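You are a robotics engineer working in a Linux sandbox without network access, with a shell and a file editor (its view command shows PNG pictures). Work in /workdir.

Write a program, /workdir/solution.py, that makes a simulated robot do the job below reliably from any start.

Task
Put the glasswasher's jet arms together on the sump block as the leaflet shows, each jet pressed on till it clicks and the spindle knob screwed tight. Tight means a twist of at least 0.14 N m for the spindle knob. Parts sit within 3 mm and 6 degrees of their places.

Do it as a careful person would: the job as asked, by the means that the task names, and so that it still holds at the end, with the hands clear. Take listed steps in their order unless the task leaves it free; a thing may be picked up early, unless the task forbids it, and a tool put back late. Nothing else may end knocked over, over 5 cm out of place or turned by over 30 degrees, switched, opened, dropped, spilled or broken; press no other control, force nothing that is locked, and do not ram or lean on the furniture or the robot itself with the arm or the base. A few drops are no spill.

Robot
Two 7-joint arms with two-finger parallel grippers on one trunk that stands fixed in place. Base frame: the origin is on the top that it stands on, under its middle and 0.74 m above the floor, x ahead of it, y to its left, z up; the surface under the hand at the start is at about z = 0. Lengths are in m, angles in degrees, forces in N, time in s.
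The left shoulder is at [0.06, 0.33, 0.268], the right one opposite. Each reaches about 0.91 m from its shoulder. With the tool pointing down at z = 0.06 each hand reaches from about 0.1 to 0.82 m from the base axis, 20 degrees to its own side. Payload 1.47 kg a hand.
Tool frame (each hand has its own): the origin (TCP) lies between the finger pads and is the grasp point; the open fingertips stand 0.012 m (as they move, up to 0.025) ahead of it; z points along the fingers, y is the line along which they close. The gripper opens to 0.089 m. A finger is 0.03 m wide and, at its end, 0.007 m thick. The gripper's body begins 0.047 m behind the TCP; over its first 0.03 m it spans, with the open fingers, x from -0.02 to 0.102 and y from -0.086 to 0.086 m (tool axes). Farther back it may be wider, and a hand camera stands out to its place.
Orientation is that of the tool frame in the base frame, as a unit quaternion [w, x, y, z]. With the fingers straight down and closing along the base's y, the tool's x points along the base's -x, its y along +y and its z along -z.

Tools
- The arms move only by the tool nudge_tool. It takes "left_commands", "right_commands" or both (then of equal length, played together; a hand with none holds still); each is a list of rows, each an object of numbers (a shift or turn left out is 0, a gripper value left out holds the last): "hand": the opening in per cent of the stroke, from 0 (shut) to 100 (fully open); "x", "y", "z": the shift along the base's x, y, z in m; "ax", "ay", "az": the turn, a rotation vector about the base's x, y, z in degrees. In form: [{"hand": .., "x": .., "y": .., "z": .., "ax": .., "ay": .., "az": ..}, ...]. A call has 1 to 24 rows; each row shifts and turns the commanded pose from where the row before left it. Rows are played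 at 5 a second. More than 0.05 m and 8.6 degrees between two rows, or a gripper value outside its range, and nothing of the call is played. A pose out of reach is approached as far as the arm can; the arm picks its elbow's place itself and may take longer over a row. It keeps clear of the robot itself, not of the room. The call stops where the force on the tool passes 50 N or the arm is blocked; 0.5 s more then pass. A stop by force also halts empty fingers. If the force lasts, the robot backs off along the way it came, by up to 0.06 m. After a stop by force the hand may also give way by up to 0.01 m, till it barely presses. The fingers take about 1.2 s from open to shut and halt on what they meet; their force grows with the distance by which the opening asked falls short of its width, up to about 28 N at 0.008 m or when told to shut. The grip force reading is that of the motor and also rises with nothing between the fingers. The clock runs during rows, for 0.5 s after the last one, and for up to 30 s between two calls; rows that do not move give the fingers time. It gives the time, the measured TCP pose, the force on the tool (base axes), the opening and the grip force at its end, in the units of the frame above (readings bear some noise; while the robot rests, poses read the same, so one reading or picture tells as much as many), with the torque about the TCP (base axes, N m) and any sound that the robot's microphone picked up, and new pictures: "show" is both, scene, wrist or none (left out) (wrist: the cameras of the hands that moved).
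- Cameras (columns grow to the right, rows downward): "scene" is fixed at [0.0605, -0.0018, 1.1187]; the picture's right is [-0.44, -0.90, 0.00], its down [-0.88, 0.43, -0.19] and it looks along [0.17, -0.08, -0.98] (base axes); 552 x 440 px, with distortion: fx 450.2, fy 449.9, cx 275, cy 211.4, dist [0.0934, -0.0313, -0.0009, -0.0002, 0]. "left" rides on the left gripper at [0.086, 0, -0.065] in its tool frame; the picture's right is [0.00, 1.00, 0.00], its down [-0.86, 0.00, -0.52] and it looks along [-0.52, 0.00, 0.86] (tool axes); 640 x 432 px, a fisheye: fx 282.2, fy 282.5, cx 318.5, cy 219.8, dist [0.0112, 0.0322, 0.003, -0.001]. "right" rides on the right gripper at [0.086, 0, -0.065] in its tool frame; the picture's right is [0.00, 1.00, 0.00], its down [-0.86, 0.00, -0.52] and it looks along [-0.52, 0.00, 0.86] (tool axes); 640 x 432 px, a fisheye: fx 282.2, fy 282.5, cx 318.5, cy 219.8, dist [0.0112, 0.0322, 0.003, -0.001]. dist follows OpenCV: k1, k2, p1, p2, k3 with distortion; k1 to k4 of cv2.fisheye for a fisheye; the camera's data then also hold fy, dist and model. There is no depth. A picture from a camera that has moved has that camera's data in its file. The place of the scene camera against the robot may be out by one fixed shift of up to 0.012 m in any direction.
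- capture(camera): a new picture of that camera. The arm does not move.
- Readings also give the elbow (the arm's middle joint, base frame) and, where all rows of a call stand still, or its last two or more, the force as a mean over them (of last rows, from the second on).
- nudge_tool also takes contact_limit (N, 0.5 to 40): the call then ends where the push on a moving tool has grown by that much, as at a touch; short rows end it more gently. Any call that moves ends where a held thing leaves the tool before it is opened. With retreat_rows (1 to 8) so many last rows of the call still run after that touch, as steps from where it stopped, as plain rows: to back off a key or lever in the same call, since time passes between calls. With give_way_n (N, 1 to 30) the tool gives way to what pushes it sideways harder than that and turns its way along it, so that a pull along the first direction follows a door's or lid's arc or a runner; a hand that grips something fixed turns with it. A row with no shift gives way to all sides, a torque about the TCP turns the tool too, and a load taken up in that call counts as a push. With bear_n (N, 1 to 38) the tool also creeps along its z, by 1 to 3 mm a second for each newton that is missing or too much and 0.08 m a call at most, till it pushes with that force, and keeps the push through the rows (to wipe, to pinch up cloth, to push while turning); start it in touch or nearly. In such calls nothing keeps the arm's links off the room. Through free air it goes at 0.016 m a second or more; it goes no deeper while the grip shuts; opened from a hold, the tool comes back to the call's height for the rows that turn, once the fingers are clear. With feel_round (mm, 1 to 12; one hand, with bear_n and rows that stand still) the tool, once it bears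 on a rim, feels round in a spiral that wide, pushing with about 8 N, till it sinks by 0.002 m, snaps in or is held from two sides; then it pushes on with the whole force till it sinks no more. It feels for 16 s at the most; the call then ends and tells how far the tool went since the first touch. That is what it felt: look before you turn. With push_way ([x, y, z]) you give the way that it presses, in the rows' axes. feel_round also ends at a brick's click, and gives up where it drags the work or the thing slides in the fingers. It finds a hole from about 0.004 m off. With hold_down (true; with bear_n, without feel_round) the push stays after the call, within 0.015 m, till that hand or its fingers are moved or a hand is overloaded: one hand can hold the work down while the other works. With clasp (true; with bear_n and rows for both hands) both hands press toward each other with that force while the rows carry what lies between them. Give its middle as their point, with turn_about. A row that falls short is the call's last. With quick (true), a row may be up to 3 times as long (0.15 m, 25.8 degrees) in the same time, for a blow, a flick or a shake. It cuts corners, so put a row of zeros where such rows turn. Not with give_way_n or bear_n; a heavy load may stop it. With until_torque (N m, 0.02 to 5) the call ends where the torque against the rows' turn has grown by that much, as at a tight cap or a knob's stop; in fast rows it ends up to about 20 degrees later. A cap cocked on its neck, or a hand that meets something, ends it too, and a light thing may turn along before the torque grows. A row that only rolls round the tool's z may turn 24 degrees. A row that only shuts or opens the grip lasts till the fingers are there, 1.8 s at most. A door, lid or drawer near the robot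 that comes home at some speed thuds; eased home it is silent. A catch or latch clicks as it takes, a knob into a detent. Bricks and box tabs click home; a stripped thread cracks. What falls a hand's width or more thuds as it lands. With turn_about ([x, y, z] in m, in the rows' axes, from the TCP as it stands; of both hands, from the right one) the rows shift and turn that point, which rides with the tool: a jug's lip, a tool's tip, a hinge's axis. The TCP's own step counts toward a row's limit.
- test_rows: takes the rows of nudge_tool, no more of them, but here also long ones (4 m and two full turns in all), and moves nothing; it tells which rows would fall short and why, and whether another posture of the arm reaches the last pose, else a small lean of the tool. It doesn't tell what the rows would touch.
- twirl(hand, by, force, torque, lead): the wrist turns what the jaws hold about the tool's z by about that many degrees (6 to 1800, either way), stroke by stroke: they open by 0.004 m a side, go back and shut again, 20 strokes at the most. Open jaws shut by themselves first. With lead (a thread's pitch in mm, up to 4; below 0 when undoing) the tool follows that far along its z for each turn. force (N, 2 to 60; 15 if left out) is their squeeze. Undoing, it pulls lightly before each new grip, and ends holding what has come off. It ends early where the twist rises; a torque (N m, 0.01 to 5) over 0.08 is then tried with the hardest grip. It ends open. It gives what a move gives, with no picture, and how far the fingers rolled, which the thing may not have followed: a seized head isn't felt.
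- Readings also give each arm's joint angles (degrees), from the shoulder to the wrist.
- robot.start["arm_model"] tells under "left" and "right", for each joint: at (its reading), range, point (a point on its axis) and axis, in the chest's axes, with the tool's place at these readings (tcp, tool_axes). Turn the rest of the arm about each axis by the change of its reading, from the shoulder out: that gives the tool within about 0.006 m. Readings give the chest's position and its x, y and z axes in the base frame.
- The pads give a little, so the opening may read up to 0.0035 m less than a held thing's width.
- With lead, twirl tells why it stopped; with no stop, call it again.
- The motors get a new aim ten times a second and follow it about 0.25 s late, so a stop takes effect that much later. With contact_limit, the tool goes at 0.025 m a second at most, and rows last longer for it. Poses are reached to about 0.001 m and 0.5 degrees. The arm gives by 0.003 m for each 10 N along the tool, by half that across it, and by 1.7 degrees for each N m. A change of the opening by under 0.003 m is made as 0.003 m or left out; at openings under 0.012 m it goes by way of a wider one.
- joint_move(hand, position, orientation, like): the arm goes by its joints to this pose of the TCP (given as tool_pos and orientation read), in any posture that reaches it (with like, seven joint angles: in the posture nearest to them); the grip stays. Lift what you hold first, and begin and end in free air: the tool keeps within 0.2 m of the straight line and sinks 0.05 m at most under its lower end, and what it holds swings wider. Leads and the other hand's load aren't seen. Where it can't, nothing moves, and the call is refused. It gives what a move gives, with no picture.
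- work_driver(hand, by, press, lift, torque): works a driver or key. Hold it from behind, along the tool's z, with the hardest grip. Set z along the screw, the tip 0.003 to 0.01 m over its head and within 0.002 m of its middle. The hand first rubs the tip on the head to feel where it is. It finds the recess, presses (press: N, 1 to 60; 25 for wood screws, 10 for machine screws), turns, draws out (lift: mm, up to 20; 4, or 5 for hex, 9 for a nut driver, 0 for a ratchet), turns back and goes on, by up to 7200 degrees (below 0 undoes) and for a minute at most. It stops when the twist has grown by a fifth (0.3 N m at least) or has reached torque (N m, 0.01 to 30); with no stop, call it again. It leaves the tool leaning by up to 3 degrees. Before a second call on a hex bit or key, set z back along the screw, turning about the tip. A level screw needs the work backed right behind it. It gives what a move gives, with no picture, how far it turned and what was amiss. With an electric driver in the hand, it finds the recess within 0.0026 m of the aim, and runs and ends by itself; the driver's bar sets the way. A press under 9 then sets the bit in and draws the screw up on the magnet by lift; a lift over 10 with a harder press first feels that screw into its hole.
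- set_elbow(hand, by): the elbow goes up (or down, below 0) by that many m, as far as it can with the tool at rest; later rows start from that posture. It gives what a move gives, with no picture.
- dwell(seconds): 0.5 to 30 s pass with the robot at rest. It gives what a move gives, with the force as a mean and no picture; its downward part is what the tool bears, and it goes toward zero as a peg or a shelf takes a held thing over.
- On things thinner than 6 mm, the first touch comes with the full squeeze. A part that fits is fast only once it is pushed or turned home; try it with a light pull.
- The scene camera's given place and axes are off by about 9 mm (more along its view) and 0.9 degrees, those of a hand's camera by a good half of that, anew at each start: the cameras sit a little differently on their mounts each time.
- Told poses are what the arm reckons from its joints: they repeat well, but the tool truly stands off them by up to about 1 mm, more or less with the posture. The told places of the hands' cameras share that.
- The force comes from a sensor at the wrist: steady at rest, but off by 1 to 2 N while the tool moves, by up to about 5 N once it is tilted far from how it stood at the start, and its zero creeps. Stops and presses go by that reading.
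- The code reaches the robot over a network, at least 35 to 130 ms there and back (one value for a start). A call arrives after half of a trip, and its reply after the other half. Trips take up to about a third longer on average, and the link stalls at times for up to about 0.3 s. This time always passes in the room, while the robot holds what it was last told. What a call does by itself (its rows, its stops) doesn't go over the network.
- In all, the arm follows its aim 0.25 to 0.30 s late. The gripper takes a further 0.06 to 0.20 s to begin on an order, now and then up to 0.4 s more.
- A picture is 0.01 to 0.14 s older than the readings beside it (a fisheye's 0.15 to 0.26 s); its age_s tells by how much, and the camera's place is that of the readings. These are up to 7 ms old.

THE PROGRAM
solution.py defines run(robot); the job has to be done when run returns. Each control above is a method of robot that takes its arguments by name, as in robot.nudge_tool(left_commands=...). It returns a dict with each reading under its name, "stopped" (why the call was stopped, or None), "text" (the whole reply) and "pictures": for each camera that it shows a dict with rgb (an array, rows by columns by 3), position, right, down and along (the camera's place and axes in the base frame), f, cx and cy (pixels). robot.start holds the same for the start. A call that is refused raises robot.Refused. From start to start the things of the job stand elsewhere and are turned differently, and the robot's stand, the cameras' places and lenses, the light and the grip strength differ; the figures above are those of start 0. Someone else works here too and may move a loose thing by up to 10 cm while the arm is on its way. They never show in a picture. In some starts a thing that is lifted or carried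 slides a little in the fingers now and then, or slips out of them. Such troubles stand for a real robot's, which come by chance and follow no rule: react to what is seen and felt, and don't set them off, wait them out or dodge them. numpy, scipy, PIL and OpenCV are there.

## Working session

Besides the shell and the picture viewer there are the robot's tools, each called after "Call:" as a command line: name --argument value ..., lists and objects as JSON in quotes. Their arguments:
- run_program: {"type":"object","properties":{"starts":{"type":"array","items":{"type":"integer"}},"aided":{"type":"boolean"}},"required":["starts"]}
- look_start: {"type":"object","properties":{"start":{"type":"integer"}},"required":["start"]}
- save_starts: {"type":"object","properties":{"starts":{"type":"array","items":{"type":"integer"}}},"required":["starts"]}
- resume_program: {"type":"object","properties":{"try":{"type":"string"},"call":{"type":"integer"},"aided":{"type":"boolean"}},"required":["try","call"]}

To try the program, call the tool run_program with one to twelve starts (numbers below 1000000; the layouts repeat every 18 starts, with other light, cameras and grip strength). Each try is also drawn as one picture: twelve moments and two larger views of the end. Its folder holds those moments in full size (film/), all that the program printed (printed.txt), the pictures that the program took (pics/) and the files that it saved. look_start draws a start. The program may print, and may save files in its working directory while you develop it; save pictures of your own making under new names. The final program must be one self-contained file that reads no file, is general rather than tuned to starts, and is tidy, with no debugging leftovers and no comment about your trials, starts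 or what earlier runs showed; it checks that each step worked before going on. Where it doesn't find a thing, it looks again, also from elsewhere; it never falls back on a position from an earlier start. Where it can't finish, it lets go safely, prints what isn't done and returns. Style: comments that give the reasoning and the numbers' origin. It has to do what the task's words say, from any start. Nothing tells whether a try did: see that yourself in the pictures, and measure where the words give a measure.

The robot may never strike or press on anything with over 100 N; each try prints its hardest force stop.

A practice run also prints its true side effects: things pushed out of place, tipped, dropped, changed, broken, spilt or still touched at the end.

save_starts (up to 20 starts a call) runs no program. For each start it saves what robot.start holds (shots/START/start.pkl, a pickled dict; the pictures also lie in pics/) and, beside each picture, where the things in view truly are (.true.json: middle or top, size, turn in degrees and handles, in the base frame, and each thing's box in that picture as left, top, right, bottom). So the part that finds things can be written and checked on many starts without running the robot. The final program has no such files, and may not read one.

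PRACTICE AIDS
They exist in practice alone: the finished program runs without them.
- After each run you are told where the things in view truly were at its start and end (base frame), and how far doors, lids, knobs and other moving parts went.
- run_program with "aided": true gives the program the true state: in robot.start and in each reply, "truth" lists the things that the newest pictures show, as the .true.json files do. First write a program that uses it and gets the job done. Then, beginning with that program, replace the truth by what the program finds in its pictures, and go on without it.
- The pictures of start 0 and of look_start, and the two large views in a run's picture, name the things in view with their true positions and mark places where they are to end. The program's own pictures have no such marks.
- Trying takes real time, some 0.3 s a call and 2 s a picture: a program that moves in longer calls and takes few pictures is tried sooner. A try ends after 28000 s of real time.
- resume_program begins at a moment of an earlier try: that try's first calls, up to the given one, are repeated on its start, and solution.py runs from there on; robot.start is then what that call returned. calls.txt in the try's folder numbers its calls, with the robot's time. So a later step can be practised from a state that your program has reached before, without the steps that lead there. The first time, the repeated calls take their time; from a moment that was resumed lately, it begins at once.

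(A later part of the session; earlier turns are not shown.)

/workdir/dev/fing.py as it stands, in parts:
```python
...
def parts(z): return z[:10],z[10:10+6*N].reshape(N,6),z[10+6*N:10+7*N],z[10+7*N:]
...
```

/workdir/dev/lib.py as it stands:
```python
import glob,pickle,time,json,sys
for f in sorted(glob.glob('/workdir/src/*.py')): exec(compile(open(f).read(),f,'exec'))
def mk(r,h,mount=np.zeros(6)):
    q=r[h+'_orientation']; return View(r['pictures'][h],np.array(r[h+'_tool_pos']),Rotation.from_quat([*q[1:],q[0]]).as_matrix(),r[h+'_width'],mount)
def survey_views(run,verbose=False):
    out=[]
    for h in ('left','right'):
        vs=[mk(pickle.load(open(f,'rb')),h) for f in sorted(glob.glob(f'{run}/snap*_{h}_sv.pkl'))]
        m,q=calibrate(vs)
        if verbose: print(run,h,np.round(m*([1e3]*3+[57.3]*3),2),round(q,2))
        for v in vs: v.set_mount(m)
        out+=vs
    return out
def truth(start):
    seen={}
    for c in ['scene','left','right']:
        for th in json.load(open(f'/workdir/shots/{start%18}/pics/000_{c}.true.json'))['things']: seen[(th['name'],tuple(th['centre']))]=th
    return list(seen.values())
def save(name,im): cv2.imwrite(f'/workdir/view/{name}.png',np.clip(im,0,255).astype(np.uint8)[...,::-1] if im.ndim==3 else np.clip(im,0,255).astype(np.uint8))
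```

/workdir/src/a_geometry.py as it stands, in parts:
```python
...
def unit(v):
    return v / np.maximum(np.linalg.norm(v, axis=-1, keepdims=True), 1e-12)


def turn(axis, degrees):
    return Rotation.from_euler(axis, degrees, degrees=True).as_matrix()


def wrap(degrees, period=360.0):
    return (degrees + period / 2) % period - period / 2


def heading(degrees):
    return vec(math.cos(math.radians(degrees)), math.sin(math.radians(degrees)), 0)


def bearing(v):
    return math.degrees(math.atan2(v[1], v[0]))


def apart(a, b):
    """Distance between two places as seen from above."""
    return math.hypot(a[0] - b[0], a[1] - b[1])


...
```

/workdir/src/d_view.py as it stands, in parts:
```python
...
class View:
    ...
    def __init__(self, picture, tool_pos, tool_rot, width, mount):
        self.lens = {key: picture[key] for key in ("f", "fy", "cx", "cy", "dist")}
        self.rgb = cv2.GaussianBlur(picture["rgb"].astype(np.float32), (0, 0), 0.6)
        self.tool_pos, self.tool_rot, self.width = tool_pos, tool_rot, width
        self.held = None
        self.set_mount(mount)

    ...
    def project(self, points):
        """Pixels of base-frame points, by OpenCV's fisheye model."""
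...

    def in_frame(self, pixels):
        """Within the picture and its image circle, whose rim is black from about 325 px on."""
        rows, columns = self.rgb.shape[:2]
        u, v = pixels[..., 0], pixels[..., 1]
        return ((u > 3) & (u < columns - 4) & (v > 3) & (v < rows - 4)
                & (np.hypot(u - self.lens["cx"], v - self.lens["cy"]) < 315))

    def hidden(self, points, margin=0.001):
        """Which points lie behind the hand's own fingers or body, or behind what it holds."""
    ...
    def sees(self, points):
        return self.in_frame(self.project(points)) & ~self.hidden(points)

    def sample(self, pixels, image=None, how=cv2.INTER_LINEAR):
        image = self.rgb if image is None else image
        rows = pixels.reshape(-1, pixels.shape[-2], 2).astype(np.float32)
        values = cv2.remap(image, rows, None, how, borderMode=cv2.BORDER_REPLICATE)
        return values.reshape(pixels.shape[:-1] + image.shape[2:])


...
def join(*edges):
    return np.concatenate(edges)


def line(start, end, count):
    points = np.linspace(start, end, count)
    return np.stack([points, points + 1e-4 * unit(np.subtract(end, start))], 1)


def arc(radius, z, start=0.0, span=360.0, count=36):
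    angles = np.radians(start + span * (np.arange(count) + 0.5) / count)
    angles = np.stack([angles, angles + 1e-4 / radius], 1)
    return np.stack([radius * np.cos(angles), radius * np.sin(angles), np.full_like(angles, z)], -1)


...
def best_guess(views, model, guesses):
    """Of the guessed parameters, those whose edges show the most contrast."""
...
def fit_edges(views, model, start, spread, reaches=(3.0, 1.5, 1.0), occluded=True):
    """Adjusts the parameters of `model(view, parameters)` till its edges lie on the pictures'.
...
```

View /workdir/view/a.png

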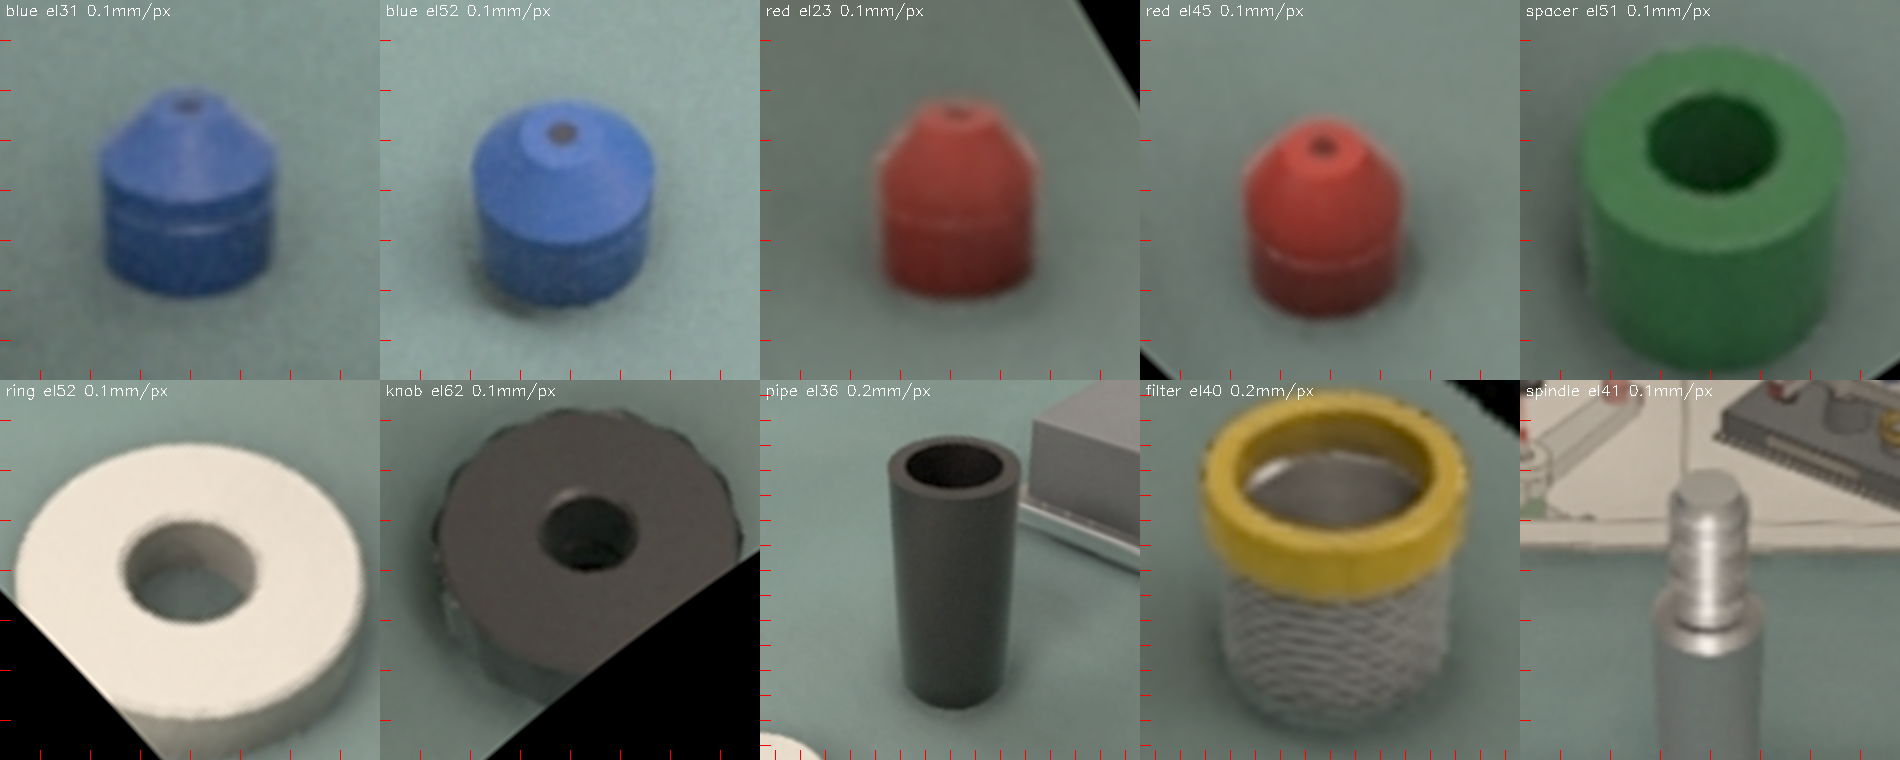

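```bash
cd /workdir; cat > src/b_kit.py <<'EOF'
# ----------------------------------------------------------------------------------- the kit
# Sizes were measured in calibrated hand-camera pictures. A part's place is the middle of its foot.

@dataclass(frozen=True)
class Round:
    """A turned part."""
    name: str
    count: int
    colour: str
    profile: tuple      # (radius, height) in mm, from the foot up
    bore: float         # radius of the hole in its top
    grip: float         # height of the fingertips over its foot when it is held

    @property
    def radius(self):
        return max(radius for radius, _ in self.profile) / 1000

    @property
    def height(self):
        return self.profile[-1][1] / 1000


@dataclass(frozen=True)
class JetArm:
    """A tapered bar with a round hub, nipples on top and a coloured cap on each end."""
    name: str
    count: int
    colour: str
    radius: float       # of the hub
    height: float
    reach: float        # from the hub's middle to the cap
    half_widths: tuple  # at the hub and at the cap
    nipples: tuple      # their distances from the hub's middle, on either side
    nipple_radius: float
    grip: float
    bore: float = 0.0065


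PIPE = Round("overflow pipe", 1, "black", ((12, 0), (12, 52)), 0.009, 0.033)
FILTER = Round("filter", 1, "yellow", ((22.5, 0), (22.5, 39), (25, 39), (25, 50)), 0.019, 0.032)
RING = Round("slip ring", 2, "white", ((17, 0), (17, 9)), 0.0065, 0.001)
SPACER = Round("spacer", 1, "green", ((13, 0), (13, 22)), 0.0065, 0.004)
KNOB = Round("spindle knob", 1, "black", ((14.4, 0), (14.4, 15)), 0.0045, 0.002)
BLUE_JET = Round("blue jet", 6, "blue", ((9, 0), (9, 11), (4.2, 17)), 0.0015, 0.002)
RED_JET = Round("red jet", 2, "red", ((8, 0), (8, 10.5), (3.7, 17)), 0.0013, 0.002)
WASH_ARM = JetArm("wash arm", 1, "blue", 0.022, 0.020, 0.133, (0.0175, 0.013),
                  (0.047, 0.083, 0.119), 0.004, 0.003)
RINSE_ARM = JetArm("rinse arm", 1, "red", 0.016, 0.014, 0.113, (0.0115, 0.008),
                   (0.100,), 0.003, 0.002)
ROUND_KINDS = (FILTER, BLUE_JET, RED_JET, SPACER, RING, PIPE, KNOB)

NIPPLE_HEIGHT = 0.007
CAP_LENGTH = 0.007

# The sump block: its origin is on the bench under the spindle, its x points to the filter's well.
BLOCK_HALF = (0.105, 0.055)
BLOCK_TOP = 0.030
WELL_FLOOR = 0.004
WELLS = {PIPE: (-0.068, 0.01275), FILTER: (0.068, 0.02325)}     # place along x, radius
BOSS_TOP = 0.064
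SHOULDER_TOP = 0.139    # where the 12 mm spindle ends and its 8 mm thread begins
SPINDLE_TOP = 0.154

# The leaflet leans back from its front foot.
LEAFLET_WIDTH, LEAFLET_DEPTH, LEAFLET_HEIGHT = 0.42, 0.193, 0.265


@dataclass(eq=False)
class Thing:
    """Something at a known place, with its axes in the base frame."""
    kind: object
    pos: np.ndarray
    rot: np.ndarray

    @property
    def yaw(self):
        return bearing(self.rot[:, 0])

    def carry(self, points):
        """From its own frame into the base frame."""
        return self.pos + points @ self.rot.T

    def local(self, points):
        return (points - self.pos) @ self.rot


def standing(kind, pos, yaw=0.0):
    return Thing(kind, np.array(pos, float), turn("z", yaw))


EOF
cat > src/e_shapes.py <<'EOF'
# ------------------------------------------------------------------------ what things look like

def turned_edges(profile, bore, eye):
    """The edges of a turned part that show from `eye`, both in the part's own frame."""
    radii, heights = np.array(profile, float).T / 1000
    edges = [arc(radius, z) for radius, z in zip(radii, heights)]
    if bore > 0.003:
        edges += [arc(bore, heights[-1], count=20), arc(bore, heights[0], count=20)]
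    for r0, z0, r1, z1 in zip(radii, heights, radii[1:], heights[1:]):
        if z1 > z0:
            # The line of sight grazes a cone's flank this far round from the eye's side.
            cosine = (r0 + (r1 - r0) * (eye[2] - z0) / (z1 - z0)) / max(apart(eye, (0, 0)), 1e-6)
            for side in (-1, 1) if abs(cosine) < 1 else ():
                way = heading(bearing(eye) + side * math.degrees(math.acos(cosine)))
                flank = line(r0 * way + z0 * UP, r1 * way + z1 * UP, 3 + int((z1 - z0) / 0.003))
                edges.append(flank[1:-1])
    edges = join(*edges)
    # An edge is hidden if the way from it to the eye runs through the part.
    way = edges[:, :1] + np.linspace(0.001, 0.06, 40)[:, None] * unit(eye - edges[:, :1])
    radius, z = np.hypot(way[..., 0], way[..., 1]), way[..., 2]
    solid = ((z > heights[0]) & (z < heights[-1]) & (radius > bore)
             & (radius < np.interp(z, heights, radii) - 1e-4))
    return edges[~solid.any(1)]


def arm_edges(kind):
    """The outline of a jet arm's top face, with its bore and the tops of its nipples."""
    z, (inner, outer) = kind.height, kind.half_widths
    root = math.sqrt(kind.radius ** 2 - inner ** 2)
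    bulge = math.degrees(math.acos(inner / kind.radius)) - 8
    edges = [arc(kind.bore, z, count=24)]
    for a in (-1, 1):
        edges.append(arc(kind.radius, z, 90 * a - bulge, 2 * bulge, 8))
        edges.append(line(vec(a * kind.reach, -0.6 * outer, z), vec(a * kind.reach, 0.6 * outer, z), 5))
        edges += [line(vec(a * root, b * inner, z), vec(a * kind.reach, b * outer, z), 24)[1:-1]
                  for b in (-1, 1)]
        edges += [arc(kind.nipple_radius, z + NIPPLE_HEIGHT, count=10) + vec(a * x, 0, 0)
                  for x in kind.nipples]
    return join(*edges)


def block_edges():
    corners = [vec(a * BLOCK_HALF[0], b * BLOCK_HALF[1], BLOCK_TOP)
               for a, b in ((1, 1), (-1, 1), (-1, -1), (1, -1))]
    sides = [line(a, b, 26)[1:-1] for a, b in zip(corners, corners[1:] + corners[:1])]
    return join(*sides, *(arc(radius, BLOCK_TOP) + vec(x, 0, 0) for x, radius in WELLS.values()))


def edges_of(thing, view):
    if isinstance(thing.kind, Round):
        return turned_edges(thing.kind.profile, thing.kind.bore, thing.local(view.pos))
    return arm_edges(thing.kind) if isinstance(thing.kind, JetArm) else block_edges()


def fit_thing(views, thing, spread, search=(), axes=np.eye(3), edges=edges_of):
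    """Moves a thing's model till it fits the pictures; gives the thing so moved and the fit's worth.

    `spread` holds the expected error of its shift along `axes` (m) and of its turn about them
    (degrees), 0 where it is fixed. `search` lists (index, range, step) to be tried first.
    """
    spread = np.array(spread, float)
    free = spread > 0
    own = {view: edges(thing, view) for view in views}

    def moved(values):
        change = np.zeros(6)
        change[free] = values
        spin = Rotation.from_rotvec(axes @ change[3:], degrees=True).as_matrix()
        return Thing(thing.kind, thing.pos + axes @ change[:3], spin @ thing.rot)

    def model(view, values):
        return moved(values).carry(own[view])

    start = np.zeros(free.sum())
    if search:
        grids = np.meshgrid(*(np.arange(-span, span + step / 2, step) for _, span, step in search))
        guesses = np.zeros((grids[0].size, 6))
        for (index, _, _), grid in zip(search, grids):
            guesses[:, index] = grid.ravel()
        start = best_guess(views, model, guesses[:, free])
    values, worth = fit_edges(views, model, start, spread[free])
    return moved(values), worth


def ramp(value, low, high):
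    return np.clip((value - low) / (high - low), 0, 1)


def colour_maps(view):
    """For each colour, how much each pixel is of it (0 to 1).

    Colours are taken as log ratios to the bench's green in the same picture, which cancels
    exposure and colour cast. Against the bench, grey things come out 0.3 less green than red.
    """
    if view.colours is None:
        logs = np.log(view.rgb + 6)
        ahead = view.pos + view.rot[:, 2] * view.pos[2]
        spots = np.mgrid[-0.25:0.25:0.01, -0.25:0.25:0.01, 0:1].reshape(3, -1).T + ahead * (1, 1, 0)
        samples = view.sample(view.project(spots[view.sees(spots)]), logs)
        greenness = samples[:, 1] - samples[:, 0]
        bench = np.median(samples[greenness > np.percentile(greenness, 85) - 0.12], 0)
        red, green, blue = np.moveaxis(logs - bench, -1, 0)
        over_red, over_blue = green - red, green - blue
        grey = ramp(-over_red, 0.10, 0.20) * ramp(-over_red, -0.75, -0.55) * ramp(
            -np.abs(over_blue), -0.40, -0.25)
        view.colours = {
            "bench": ramp(-np.abs(over_red), -0.20, -0.12) * ramp(-np.abs(over_blue), -0.22, -0.14)
            * ramp(green, -1.0, -0.75),
            "grey": grey,
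            "blue": ramp(-over_blue, 0.22, 0.42),
            "red": ramp(-over_red, 0.70, 1.00) * ramp(-over_blue, -0.75, -0.50),
            "yellow": ramp(over_blue, 0.45, 0.75) * ramp(-over_red, 0.20, 0.35),
            "green": ramp(over_blue, 0.18, 0.32) * ramp(over_red, 0.10, 0.25),
            "white": grey * ramp(green, 0.10, 0.30),
            "black": ramp(-green, 0.45, 0.70) * ramp(-over_red, 0.02, 0.12) * ramp(
                -over_red, -0.75, -0.55) * ramp(-np.abs(over_blue), -0.40, -0.25)}
    return view.colours


EOF
cat > src/f_find.py <<'EOF'
# ------------------------------------------------------------------------------ finding things

# Plans of the bench cover what the hands can reach, in cells of 3 mm.
CELL = 0.003
PLAN = np.moveaxis(np.mgrid[-0.06:0.84:CELL, -0.99:0.90:CELL], 0, -1)


def plan_of(views, z, colours):
    """The named colours on the level z as seen from above, nearer cameras counting for more."""
    points = np.dstack([PLAN, np.full(PLAN.shape[:2], z)])
    sums, total = np.zeros((len(colours),) + PLAN.shape[:2], np.float32), 1e-6
    for view in views:
        pixels = view.project(points)
        weight = (view.sample(pixels, view.open_pixels()) * view.in_frame(pixels)
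                  * (view.pos[2] / np.linalg.norm(points - view.pos, axis=-1)) ** 4)
        total = total + weight
        for layer, colour in zip(sums, colours):
            layer += weight * view.sample(pixels, colour_maps(view)[colour])
    return sums / total


def best_match(layers, pattern, radius, yaws):
    """Lays a pattern on a plan at every place and yaw; gives the best place, yaw and score.

    `pattern(x, y)` lists (layer, region, weight); the score is the weighted mean of the regions.
    """
    cells = int(radius / CELL)
    x, y = np.mgrid[-cells:cells + 1, -cells:cells + 1] * CELL
    best = (None, None, -1.0)
    for yaw in yaws:
        c, s = heading(yaw)[:2]
        score = sum(weight * cv2.filter2D(layers[layer], -1, (region / region.sum()).astype(np.float32),
                                          borderType=cv2.BORDER_CONSTANT)
                    for layer, region, weight in pattern(c * x + s * y, c * y - s * x))
        cell = np.unravel_index(score.argmax(), score.shape)
        if score[cell] > best[2]:
            best = (vec(PLAN[cell], 0), yaw, float(score[cell]))
    return best


def find_block(views):
    def pattern(x, y):
        out = np.maximum(np.abs(x) - BLOCK_HALF[0], np.abs(y) - BLOCK_HALF[1])
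        return [(0, (out < 0) & (out > -0.02), 0.5), (1, (out > 0.004) & (out < 0.025), 0.5)]

    pos, yaw, score = best_match(plan_of(views, BLOCK_TOP, ("grey", "bench")), pattern, 0.16,
                                 range(0, 180, 3))
    if score < 0.6:
        return None
    # Only its two unlike wells tell the block's ends apart.
    close = sorted(views, key=lambda view: not view.sees(pos[None])[0] or apart(view.pos, pos))[:4]
    fits = [fit_thing(close, standing("block", pos, yaw + half_turn), (0.003, 0.003, 0, 0, 0, 2),
                      ((0, 0.006, 0.002), (1, 0.006, 0.002), (5, 3, 1))) for half_turn in (0, 180)]
    return max(fits, key=lambda fit: fit[1])[0]


def find_leaflet(views):
    """Its front foot: a pale strip with bench before it and on both sides."""
    def pattern(x, y):
        beside = np.abs(y) - LEAFLET_WIDTH / 2
        strip = (x > 0) & (x < 0.03)
        return [(0, strip & (beside < 0), 0.35), (1, (x < 0) & (x > -0.03) & (beside < 0), 0.35),
                (1, strip & (beside > 0) & (beside < 0.03), 0.3)]

    pos, yaw, score = best_match(plan_of(views, 0.002, ("grey", "bench")), pattern, 0.25,
                                 np.arange(-30, 31, 1.5))
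    return standing("leaflet", pos, yaw) if score > 0.6 else None


def find_bench(views):
    """The bench top's far end and its two sides, where walls may stand."""
    top = plan_of(views, 0.0, ("bench",))[0] > 0.5
    rows = np.flatnonzero(top.sum(1) * CELL > 0.15)
    columns = np.flatnonzero(top.sum(0) * CELL > 0.15)
    return PLAN[rows[-1], 0, 0], PLAN[0, columns[0], 1], PLAN[0, columns[-1], 1]


def find_jet_arm(views, kind):
    def pattern(x, y):
        beside = np.abs(y) - np.interp(np.abs(x), (0, kind.reach), kind.half_widths)
        beyond = np.abs(x) - kind.reach
        return [(0, (beside < -0.002) & (beyond < 0), 0.4),
                (1, (beside > 0.003) & (beside < 0.012) & (beyond < 0), 0.3),
                (2, (beside < -0.002) & (beyond > 0) & (beyond < CAP_LENGTH), 0.3)]

    layers = plan_of(views, kind.height - 0.002, ("grey", "bench", kind.colour))
    pos, yaw, score = best_match(layers, pattern, 0.15, range(0, 180, 2))
    if score < 0.62:
        return None
    close = sorted(views, key=lambda view: not view.sees(pos[None])[0] or apart(view.pos, pos))[:3]
    return fit_thing(close, standing(kind, pos, yaw), (0.003, 0.003, 0, 0, 0, 2),
                     ((0, 0.004, 0.002), (1, 0.004, 0.002), (5, 2, 1)))[0]


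def coloured_rims(kind):
    """Points round the stretch of a part that has its colour: of the filter, only the collar."""
    profile = kind.profile[2:] if kind is FILTER else kind.profile
    return join(*(arc(radius / 1000, z / 1000, count=16)[:, 0] for radius, z in profile))


def likeness(view, thing):
    """How well a patch of the part's colour fills just the part's outline; None if out of sight."""
    rims = thing.carry(coloured_rims(thing.kind))
    if view.sees(rims).mean() < 0.9:
        return None
    pixels = view.project(rims)
    pad = 4 + int(0.006 * view.lens["f"] / np.linalg.norm(thing.pos - view.pos))
    corner = np.maximum(pixels.min(0).astype(int) - pad - 1, 0)
    end = pixels.max(0).astype(int) + pad + 2
    window = np.s_[corner[1]:end[1], corner[0]:end[0]]
    colour, bench = (colour_maps(view)[name][window] for name in (thing.kind.colour, "bench"))

    def filled(outline):
        mask = np.zeros(colour.shape, np.uint8)
        corners = cv2.convexHull(np.round((outline - corner) * 16).astype(np.int32))
        return cv2.fillConvexPoly(mask, corners, 1, cv2.LINE_8, 4)

    inside = filled(pixels)
    away = cv2.distanceTransform(1 - inside, cv2.DIST_L2, 3)
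    around = (away > 1.5) & (away <= pad)
    inside = cv2.erode(inside, np.ones((2, 2), np.uint8))
    if thing.kind in (RING, FILTER):
        inside &= 1 - filled(view.project(thing.carry(arc(thing.kind.bore, thing.kind.height)[:, 0])))
    if not inside.any() or not around.any():
        return None
    # The bench around it tells a real part from its drawing in the leaflet.
    return (colour[inside > 0].mean() * max(1 - 2.5 * colour[around].mean(), 0)
            * ramp(bench[around].mean(), 0.0, 0.35))


def patches(view, kind):
    """Where parts of this kind would stand if the patches of their colour were such parts."""
    mask = (colour_maps(view)[kind.colour] * view.open_pixels() > 0.5).astype(np.uint8)
    count, _, boxes, middles = cv2.connectedComponentsWithStats(mask)
    level = coloured_rims(kind)[:, 2].mean()
    for box, middle in zip(boxes[1:], middles[1:]):
        way = view.ray(middle)
        if way[2] < -0.3:
            distance = (level - view.pos[2]) / way[2]
            size = max(box[2:4]) * distance / view.lens["f"]
            if 1.2 * kind.radius < size < 1.5 * math.hypot(2 * kind.radius, kind.height):
                yield (view.pos + distance * way) * (1, 1, 0)


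def find_round(views, kind, taken=()):
    """Upright parts of this kind on the bench, the likeliest first, clear of the `taken` things."""
    rated = []
    for pos in (pos for view in views for pos in patches(view, kind)):
        thing = standing(kind, pos)
        if any(covers(other, pos) for other in taken):
            continue
        scores = [score for view in views if apart(view.pos, pos) < 1.8 * view.pos[2]
                  and (score := likeness(view, thing)) is not None]
        if scores:
            # Other things hide a part from some sides, so the better half of the views decides.
            rated.append((np.mean(sorted(scores)[len(scores) // 2:]), thing))
    found = []
    for score, thing in sorted(rated, key=lambda pair: -pair[0]):
        if score > 0.4 and all(apart(thing.pos, other.pos) > 1.7 * kind.radius for _, other in found):
            found.append((score, thing))
    return found


def covers(thing, pos):
    """Whether a place on the bench is taken up by that thing."""
    x, y, _ = thing.local(pos)
    if isinstance(thing.kind, Round):
        return math.hypot(x, y) < thing.kind.radius + 0.005
    if isinstance(thing.kind, JetArm):
        return abs(x) < thing.kind.reach + CAP_LENGTH + 0.008 and abs(y) < thing.kind.radius
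    if thing.kind == "leaflet":
        return x > 0 and abs(y) < LEAFLET_WIDTH / 2 + 0.005
    return abs(x) < BLOCK_HALF[0] + 0.01 and abs(y) < BLOCK_HALF[1] + 0.01


EOF
python3 - <<'EOF'
s=open('/workdir/src/d_view.py').read()
s=s.replace("        self.held = None\n","        self.held = None        # the box, in the tool frame, of what the hand holds\n        self.colours = self.unhidden = None\n")
s=s.replace('''    def in_frame(self, pixels):''','''    def ray(self, pixels):
        """The directions in the base frame in which pixels look."""
        offset = (pixels - (self.lens["cx"], self.lens["cy"])) / (self.lens["f"], self.lens["fy"])
        bent = angle = np.linalg.norm(offset, axis=-1, keepdims=True)
        for _ in range(8):
            angle = bent / np.polyval([*self.lens["dist"][::-1], 1.0], angle * angle)
        return np.concatenate([unit(offset) * np.sin(angle), np.cos(angle)], -1) @ self.rot.T

    def in_frame(self, pixels):''')
s=s.replace('''    def sample(self, pixels''','''    def open_pixels(self):
        """1 where the picture shows the room, 0 where it shows the hand or nothing."""
        if self.unhidden is None:
            rows, columns = self.rgb.shape[:2]
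            pixels = np.dstack(np.meshgrid(np.arange(1.5, columns, 4), np.arange(1.5, rows, 4)))
            free = self.in_frame(pixels) & ~self.hidden(self.pos + self.ray(pixels), 0.002)
            self.unhidden = cv2.resize(free.astype(np.float32), (columns, rows))
        return self.unhidden

    def sample(self, pixels''')
open('/workdir/src/d_view.py','w').write(s)
EOF
cat > dev/t_survey.py <<'EOF'
exec(open('dev/lib.py').read())
for run in sorted(glob.glob('runs/006_*')):
    vs=survey_views(run); T=truth(int(run.split('start')[1])); t0=time.time()
    blk=find_block(vs); lf=find_leaflet(vs); print(run,'block',blk.pos.round(3),round(blk.yaw,1),'leaflet',lf.pos.round(3),lf.yaw.__round__(1),np.round(find_bench(vs),2))
    taken=[blk,lf]; out=[]
    def err(th):
        c=[t for t in T if t['name']==th.kind.name]; t=min(c,key=lambda t:apart(t['centre'],th.pos)); return '%.0f'%(1e3*apart(t['centre'],th.pos))+(' %.1fdeg'%wrap(th.yaw-t['yaw'],180) if 'arm' in t['name'] else '')
    for k in (WASH_ARM,RINSE_ARM):
        a=find_jet_arm(vs,k); out.append(k.name+' '+err(a)); taken.append(a)
    for k in ROUND_KINDS:
        f=find_round(vs,k,taken); out.append(k.name.split()[0]+' '+' '.join('%.2f/%s'%(s,err(t)) for s,t in f)); taken+=[t for s,t in f[:k.count]]
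    print('   ',' | '.join(out),'t=%.1f'%(time.time()-t0))
EOF
python3 dev/t_survey.py
```

```text
runs/006_start19 block [ 0.325 -0.168  0.   ] -89.8 leaflet [ 0.489 -0.141  0.   ] 4.5 [ 0.75 -0.74  0.64]
    wash arm 1 -0.2deg | rinse arm 2 -0.1deg | filter 0.90/1 | blue 0.89/2 0.88/1 0.87/125 0.84/1 0.83/1 0.74/1 | red 0.75/1 0.60/2 | spacer 0.82/1 | slip 0.85/1 0.84/2 | overflow 0.51/132 0.41/1 | spindle 0.52/14 t=7.8
runs/006_start21 block [ 0.325 -0.168  0.   ] -89.7 leaflet [ 0.495 -0.159  0.   ] 0.0 [ 0.75 -0.74  0.64]
    wash arm 0 0.2deg | rinse arm 0 0.2deg | filter 0.87/1 | blue 0.94/1 0.87/1 0.86/1 0.85/1 0.85/1 0.84/1 | red 0.78/1 0.66/1 | spacer 0.88/0 | slip 0.86/2 0.85/1 | overflow 0.47/358 | spindle 0.77/3 t=7.5
runs/006_start22 block [ 0.325 -0.217  0.   ] -90.0 leaflet [ 0.495 -0.123  0.   ] -3.0 [ 0.75 -0.8   0.59]
    wash arm 1 -0.3deg | rinse arm 1 0.1deg | filter 0.94/1 | blue 0.94/1 0.93/1 0.91/2 0.90/1 0.83/2 0.80/1 | red 0.76/1 0.69/1 | spacer 0.85/1 | slip 0.89/0 0.79/2 | overflow  | spindle 0.68/4 t=7.4
runs/006_start28 block [ 0.224 -0.167  0.   ] -90.1 leaflet [ 0.393 -0.081  0.   ] -3.0 [ 0.65 -0.74  0.64]
    wash arm 2 -0.5deg | rinse arm 2 0.4deg | filter 0.88/1 | blue 0.90/1 0.90/1 0.89/1 0.88/1 0.85/2 0.80/3 | red 0.74/2 0.66/2 | spacer 0.87/1 | slip 0.73/4 0.71/3 | overflow 0.45/221 | spindle 0.58/11 t=7.4
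runs/006_start31 block [ 0.273 -0.319  0.   ] -90.1 leaflet [ 0.465 -0.324  0.   ] -6.0 [ 0.69 -0.89  0.49]
    wash arm 1 -0.2deg | rinse arm 1 -0.3deg | filter 0.91/2 | blue 0.90/2 0.89/1 0.89/1 0.88/1 0.87/1 0.87/1 | red 0.71/1 0.66/2 | spacer 0.88/2 | slip 0.80/2 0.74/3 | overflow  | spindle 0.63/3 0.58/342 0.41/365 t=7.4
runs/006_start34 block [ 0.325 -0.167  0.   ] -90.0 leaflet [ 0.507 -0.195  0.   ] 6.0 [ 0.74 -0.74  0.64]
    wash arm 3 1.7deg | rinse arm 5 0.0deg | filter 0.76/4 | blue 0.89/1 0.88/2 0.82/1 0.82/0 0.82/5 0.76/1 | red 0.78/1 0.74/1 | spacer 0.76/1 | slip 0.69/3 0.66/4 | overflow 0.50/359 | spindle 0.73/5 t=6.5
```

```bash
cd /workdir; ls; wc -l src/* dev/*; cat src/a_geometry.py src/b_kit.py src/c_gripper.py
```

```text
dev
pics
runs
shots
solution.py
src
start0
view
   59 src/a_geometry.py
   90 src/b_kit.py
   46 src/c_gripper.py
  216 src/d_view.py
  119 src/e_shapes.py
  175 src/f_find.py
   33 dev/ba.pkl
   88 dev/ba.py
   56 dev/base.py
   36 dev/cam.py
   23 dev/e1.py
   46 dev/e2.py
   23 dev/e3.py
   15 dev/e4.py
   71 dev/fing.py
   40 dev/kin.py
   19 dev/lib.py
    1 dev/mounts.pkl
   16 dev/t.py
   12 dev/t_survey.py
 1184 total
import math
from dataclasses import dataclass

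import cv2
import numpy as np
from scipy.optimize import least_squares
from scipy.spatial.transform import Rotation


# ---------------------------------------------------------------------------------- geometry

UP = np.array([0.0, 0.0, 1.0])


def vec(*parts):
    return np.hstack(parts).astype(float)


def unit(v):
    return v / np.maximum(np.linalg.norm(v, axis=-1, keepdims=True), 1e-12)


def turn(axis, degrees):
    return Rotation.from_euler(axis, degrees, degrees=True).as_matrix()


def wrap(degrees, period=360.0):
    return (degrees + period / 2) % period - period / 2


def heading(degrees):
    return vec(math.cos(math.radians(degrees)), math.sin(math.radians(degrees)), 0)


def bearing(v):
    return math.degrees(math.atan2(v[1], v[0]))


def apart(a, b):
    """Distance between two places as seen from above."""
    return math.hypot(a[0] - b[0], a[1] - b[1])


def pointing_down(yaw, lean=0.0):
    """Tool axes with the fingers down and the hand camera looking toward `yaw`.

    A lean swings the fingertips toward `yaw`, about the line along which they close.
    """
    return turn("z", yaw) @ turn("y", -lean) @ np.diag([-1.0, 1.0, -1.0])


def yaw_of(rot):
    return bearing(rot[:, 1]) - 90.0


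class Trouble(Exception):
    """A step went wrong in a way that its caller has to deal with."""


# ----------------------------------------------------------------------------------- the kit
# Sizes were measured in calibrated hand-camera pictures. A part's place is the middle of its foot.

@dataclass(frozen=True)
class Round:
    """A turned part."""
    name: str
    count: int
    colour: str
    profile: tuple      # (radius, height) in mm, from the foot up
    bore: float         # radius of the hole in its top
    grip: float         # height of the fingertips over its foot when it is held

    @property
    def radius(self):
        return max(radius for radius, _ in self.profile) / 1000

    @property
    def height(self):
        return self.profile[-1][1] / 1000


@dataclass(frozen=True)
class JetArm:
    """A tapered bar with a round hub, nipples on top and a coloured cap on each end."""
    name: str
    count: int
    colour: str
    radius: float       # of the hub
    height: float
    reach: float        # from the hub's middle to the cap
    half_widths: tuple  # at the hub and at the cap
    nipples: tuple      # their distances from the hub's middle, on either side
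    nipple_radius: float
    grip: float
    bore: float = 0.0065


PIPE = Round("overflow pipe", 1, "black", ((12, 0), (12, 52)), 0.009, 0.033)
FILTER = Round("filter", 1, "yellow", ((22.5, 0), (22.5, 39), (25, 39), (25, 50)), 0.019, 0.032)
RING = Round("slip ring", 2, "white", ((17, 0), (17, 9)), 0.0065, 0.001)
SPACER = Round("spacer", 1, "green", ((13, 0), (13, 22)), 0.0065, 0.004)
KNOB = Round("spindle knob", 1, "black", ((14.4, 0), (14.4, 15)), 0.0045, 0.002)
BLUE_JET = Round("blue jet", 6, "blue", ((9, 0), (9, 11), (4.2, 17)), 0.0015, 0.002)
RED_JET = Round("red jet", 2, "red", ((8, 0), (8, 10.5), (3.7, 17)), 0.0013, 0.002)
WASH_ARM = JetArm("wash arm", 1, "blue", 0.022, 0.020, 0.133, (0.0175, 0.013),
                  (0.047, 0.083, 0.119), 0.004, 0.003)
RINSE_ARM = JetArm("rinse arm", 1, "red", 0.016, 0.014, 0.113, (0.0115, 0.008),
                   (0.100,), 0.003, 0.002)
ROUND_KINDS = (FILTER, BLUE_JET, RED_JET, SPACER, RING, PIPE, KNOB)

NIPPLE_HEIGHT = 0.007
CAP_LENGTH = 0.007

# The sump block: its origin is on the bench under the spindle, its x points to the filter's well.
BLOCK_HALF = (0.105, 0.055)
BLOCK_TOP = 0.030
WELL_FLOOR = 0.004
WELLS = {PIPE: (-0.068, 0.01275), FILTER: (0.068, 0.02325)}     # place along x, radius
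BOSS_TOP = 0.064
SHOULDER_TOP = 0.139    # where the 12 mm spindle ends and its 8 mm thread begins
SPINDLE_TOP = 0.154

# The leaflet leans back from its front foot.
LEAFLET_WIDTH, LEAFLET_DEPTH, LEAFLET_HEIGHT = 0.42, 0.193, 0.265


@dataclass(eq=False)
class Thing:
    """Something at a known place, with its axes in the base frame."""
    kind: object
    pos: np.ndarray
    rot: np.ndarray

    @property
    def yaw(self):
        return bearing(self.rot[:, 0])

    def carry(self, points):
        """From its own frame into the base frame."""
        return self.pos + points @ self.rot.T

    def local(self, points):
        return (points - self.pos) @ self.rot


def standing(kind, pos, yaw=0.0):
    return Thing(kind, np.array(pos, float), turn("z", yaw))


# ----------------------------------------------------------------------------------- gripper

STROKE = 0.089


def tip_lead(width):
    """How far the fingertips stand ahead of the TCP.

    Each finger swings on a 55 mm link, which gives the data sheet's 12 mm open and 25 mm at most.
    """
    return math.sqrt(0.055 ** 2 - (width / 2 - 0.009) ** 2) - 0.0297


def gripper_boxes(width):
    """The hand as boxes in the tool frame, each reaching from its front face z back to the wrist.

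    Rows are x from, x to, y from, y to, z; sizes as one hand's camera shows the other hand.
    """
    half, tip = width / 2, tip_lead(width)
    finger = [(-0.0165, 0.0165, half, half + 0.007, tip),
              (-0.0165, 0.0165, half, half + 0.014, tip - 0.011),
              (-0.016, 0.016, half, half + 0.028, tip - 0.036),
              (-0.012, 0.012, half, half + 0.042, tip - 0.050),
              (-0.012, 0.012, half, min(half + 0.054, 0.089), tip - 0.060)]
    mirrored = [(x0, x1, -y1, -y0, z) for x0, x1, y0, y1, z in finger]
    body = [(-0.028, 0.028, -0.056, 0.056, -0.046),
            (-0.039, 0.039, -0.056, 0.056, -0.085),
            (0.0, 0.108, -0.017, 0.017, -0.060),       # the camera on its stalk
            (-0.059, 0.0, -0.022, 0.022, -0.078),      # the small box opposite the camera
            (-0.11, 0.11, -0.11, 0.11, -0.19)]         # the wrist, wherever it points
    return np.array(finger + mirrored + body)


def finger_outline(width):
    """Straight stretches of the fingers' outline against the bench, in the tool frame."""
    stretches = [((-10.0, 0.04, -1.69), (11.0, 0.04, -1.69), 12),       # pad's front edge
                 ((-14.17, 0.04, -5.0), (-14.17, 0.04, -26.0), 12),     # pad's far edge
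                 ((16.34, 6.86, -3.0), (16.34, 6.86, -13.0), 8),        # finger's near edge
                 ((16.21, 3.8, -2.85), (16.21, 5.8, -2.85), 3)]         # fingertip
    if width < 0.06:
        stretches.append(((8.31, 13.81, -15.0), (8.31, 13.81, -28.0), 8))  # rib on its back
    tip = vec(0, width / 2, tip_lead(width))
    return join(*(line((tip + np.array(a) / 1000) * side, (tip + np.array(b) / 1000) * side, count)
                  for a, b, count in stretches for side in (vec(1, 1, 1), vec(1, -1, 1))))
```

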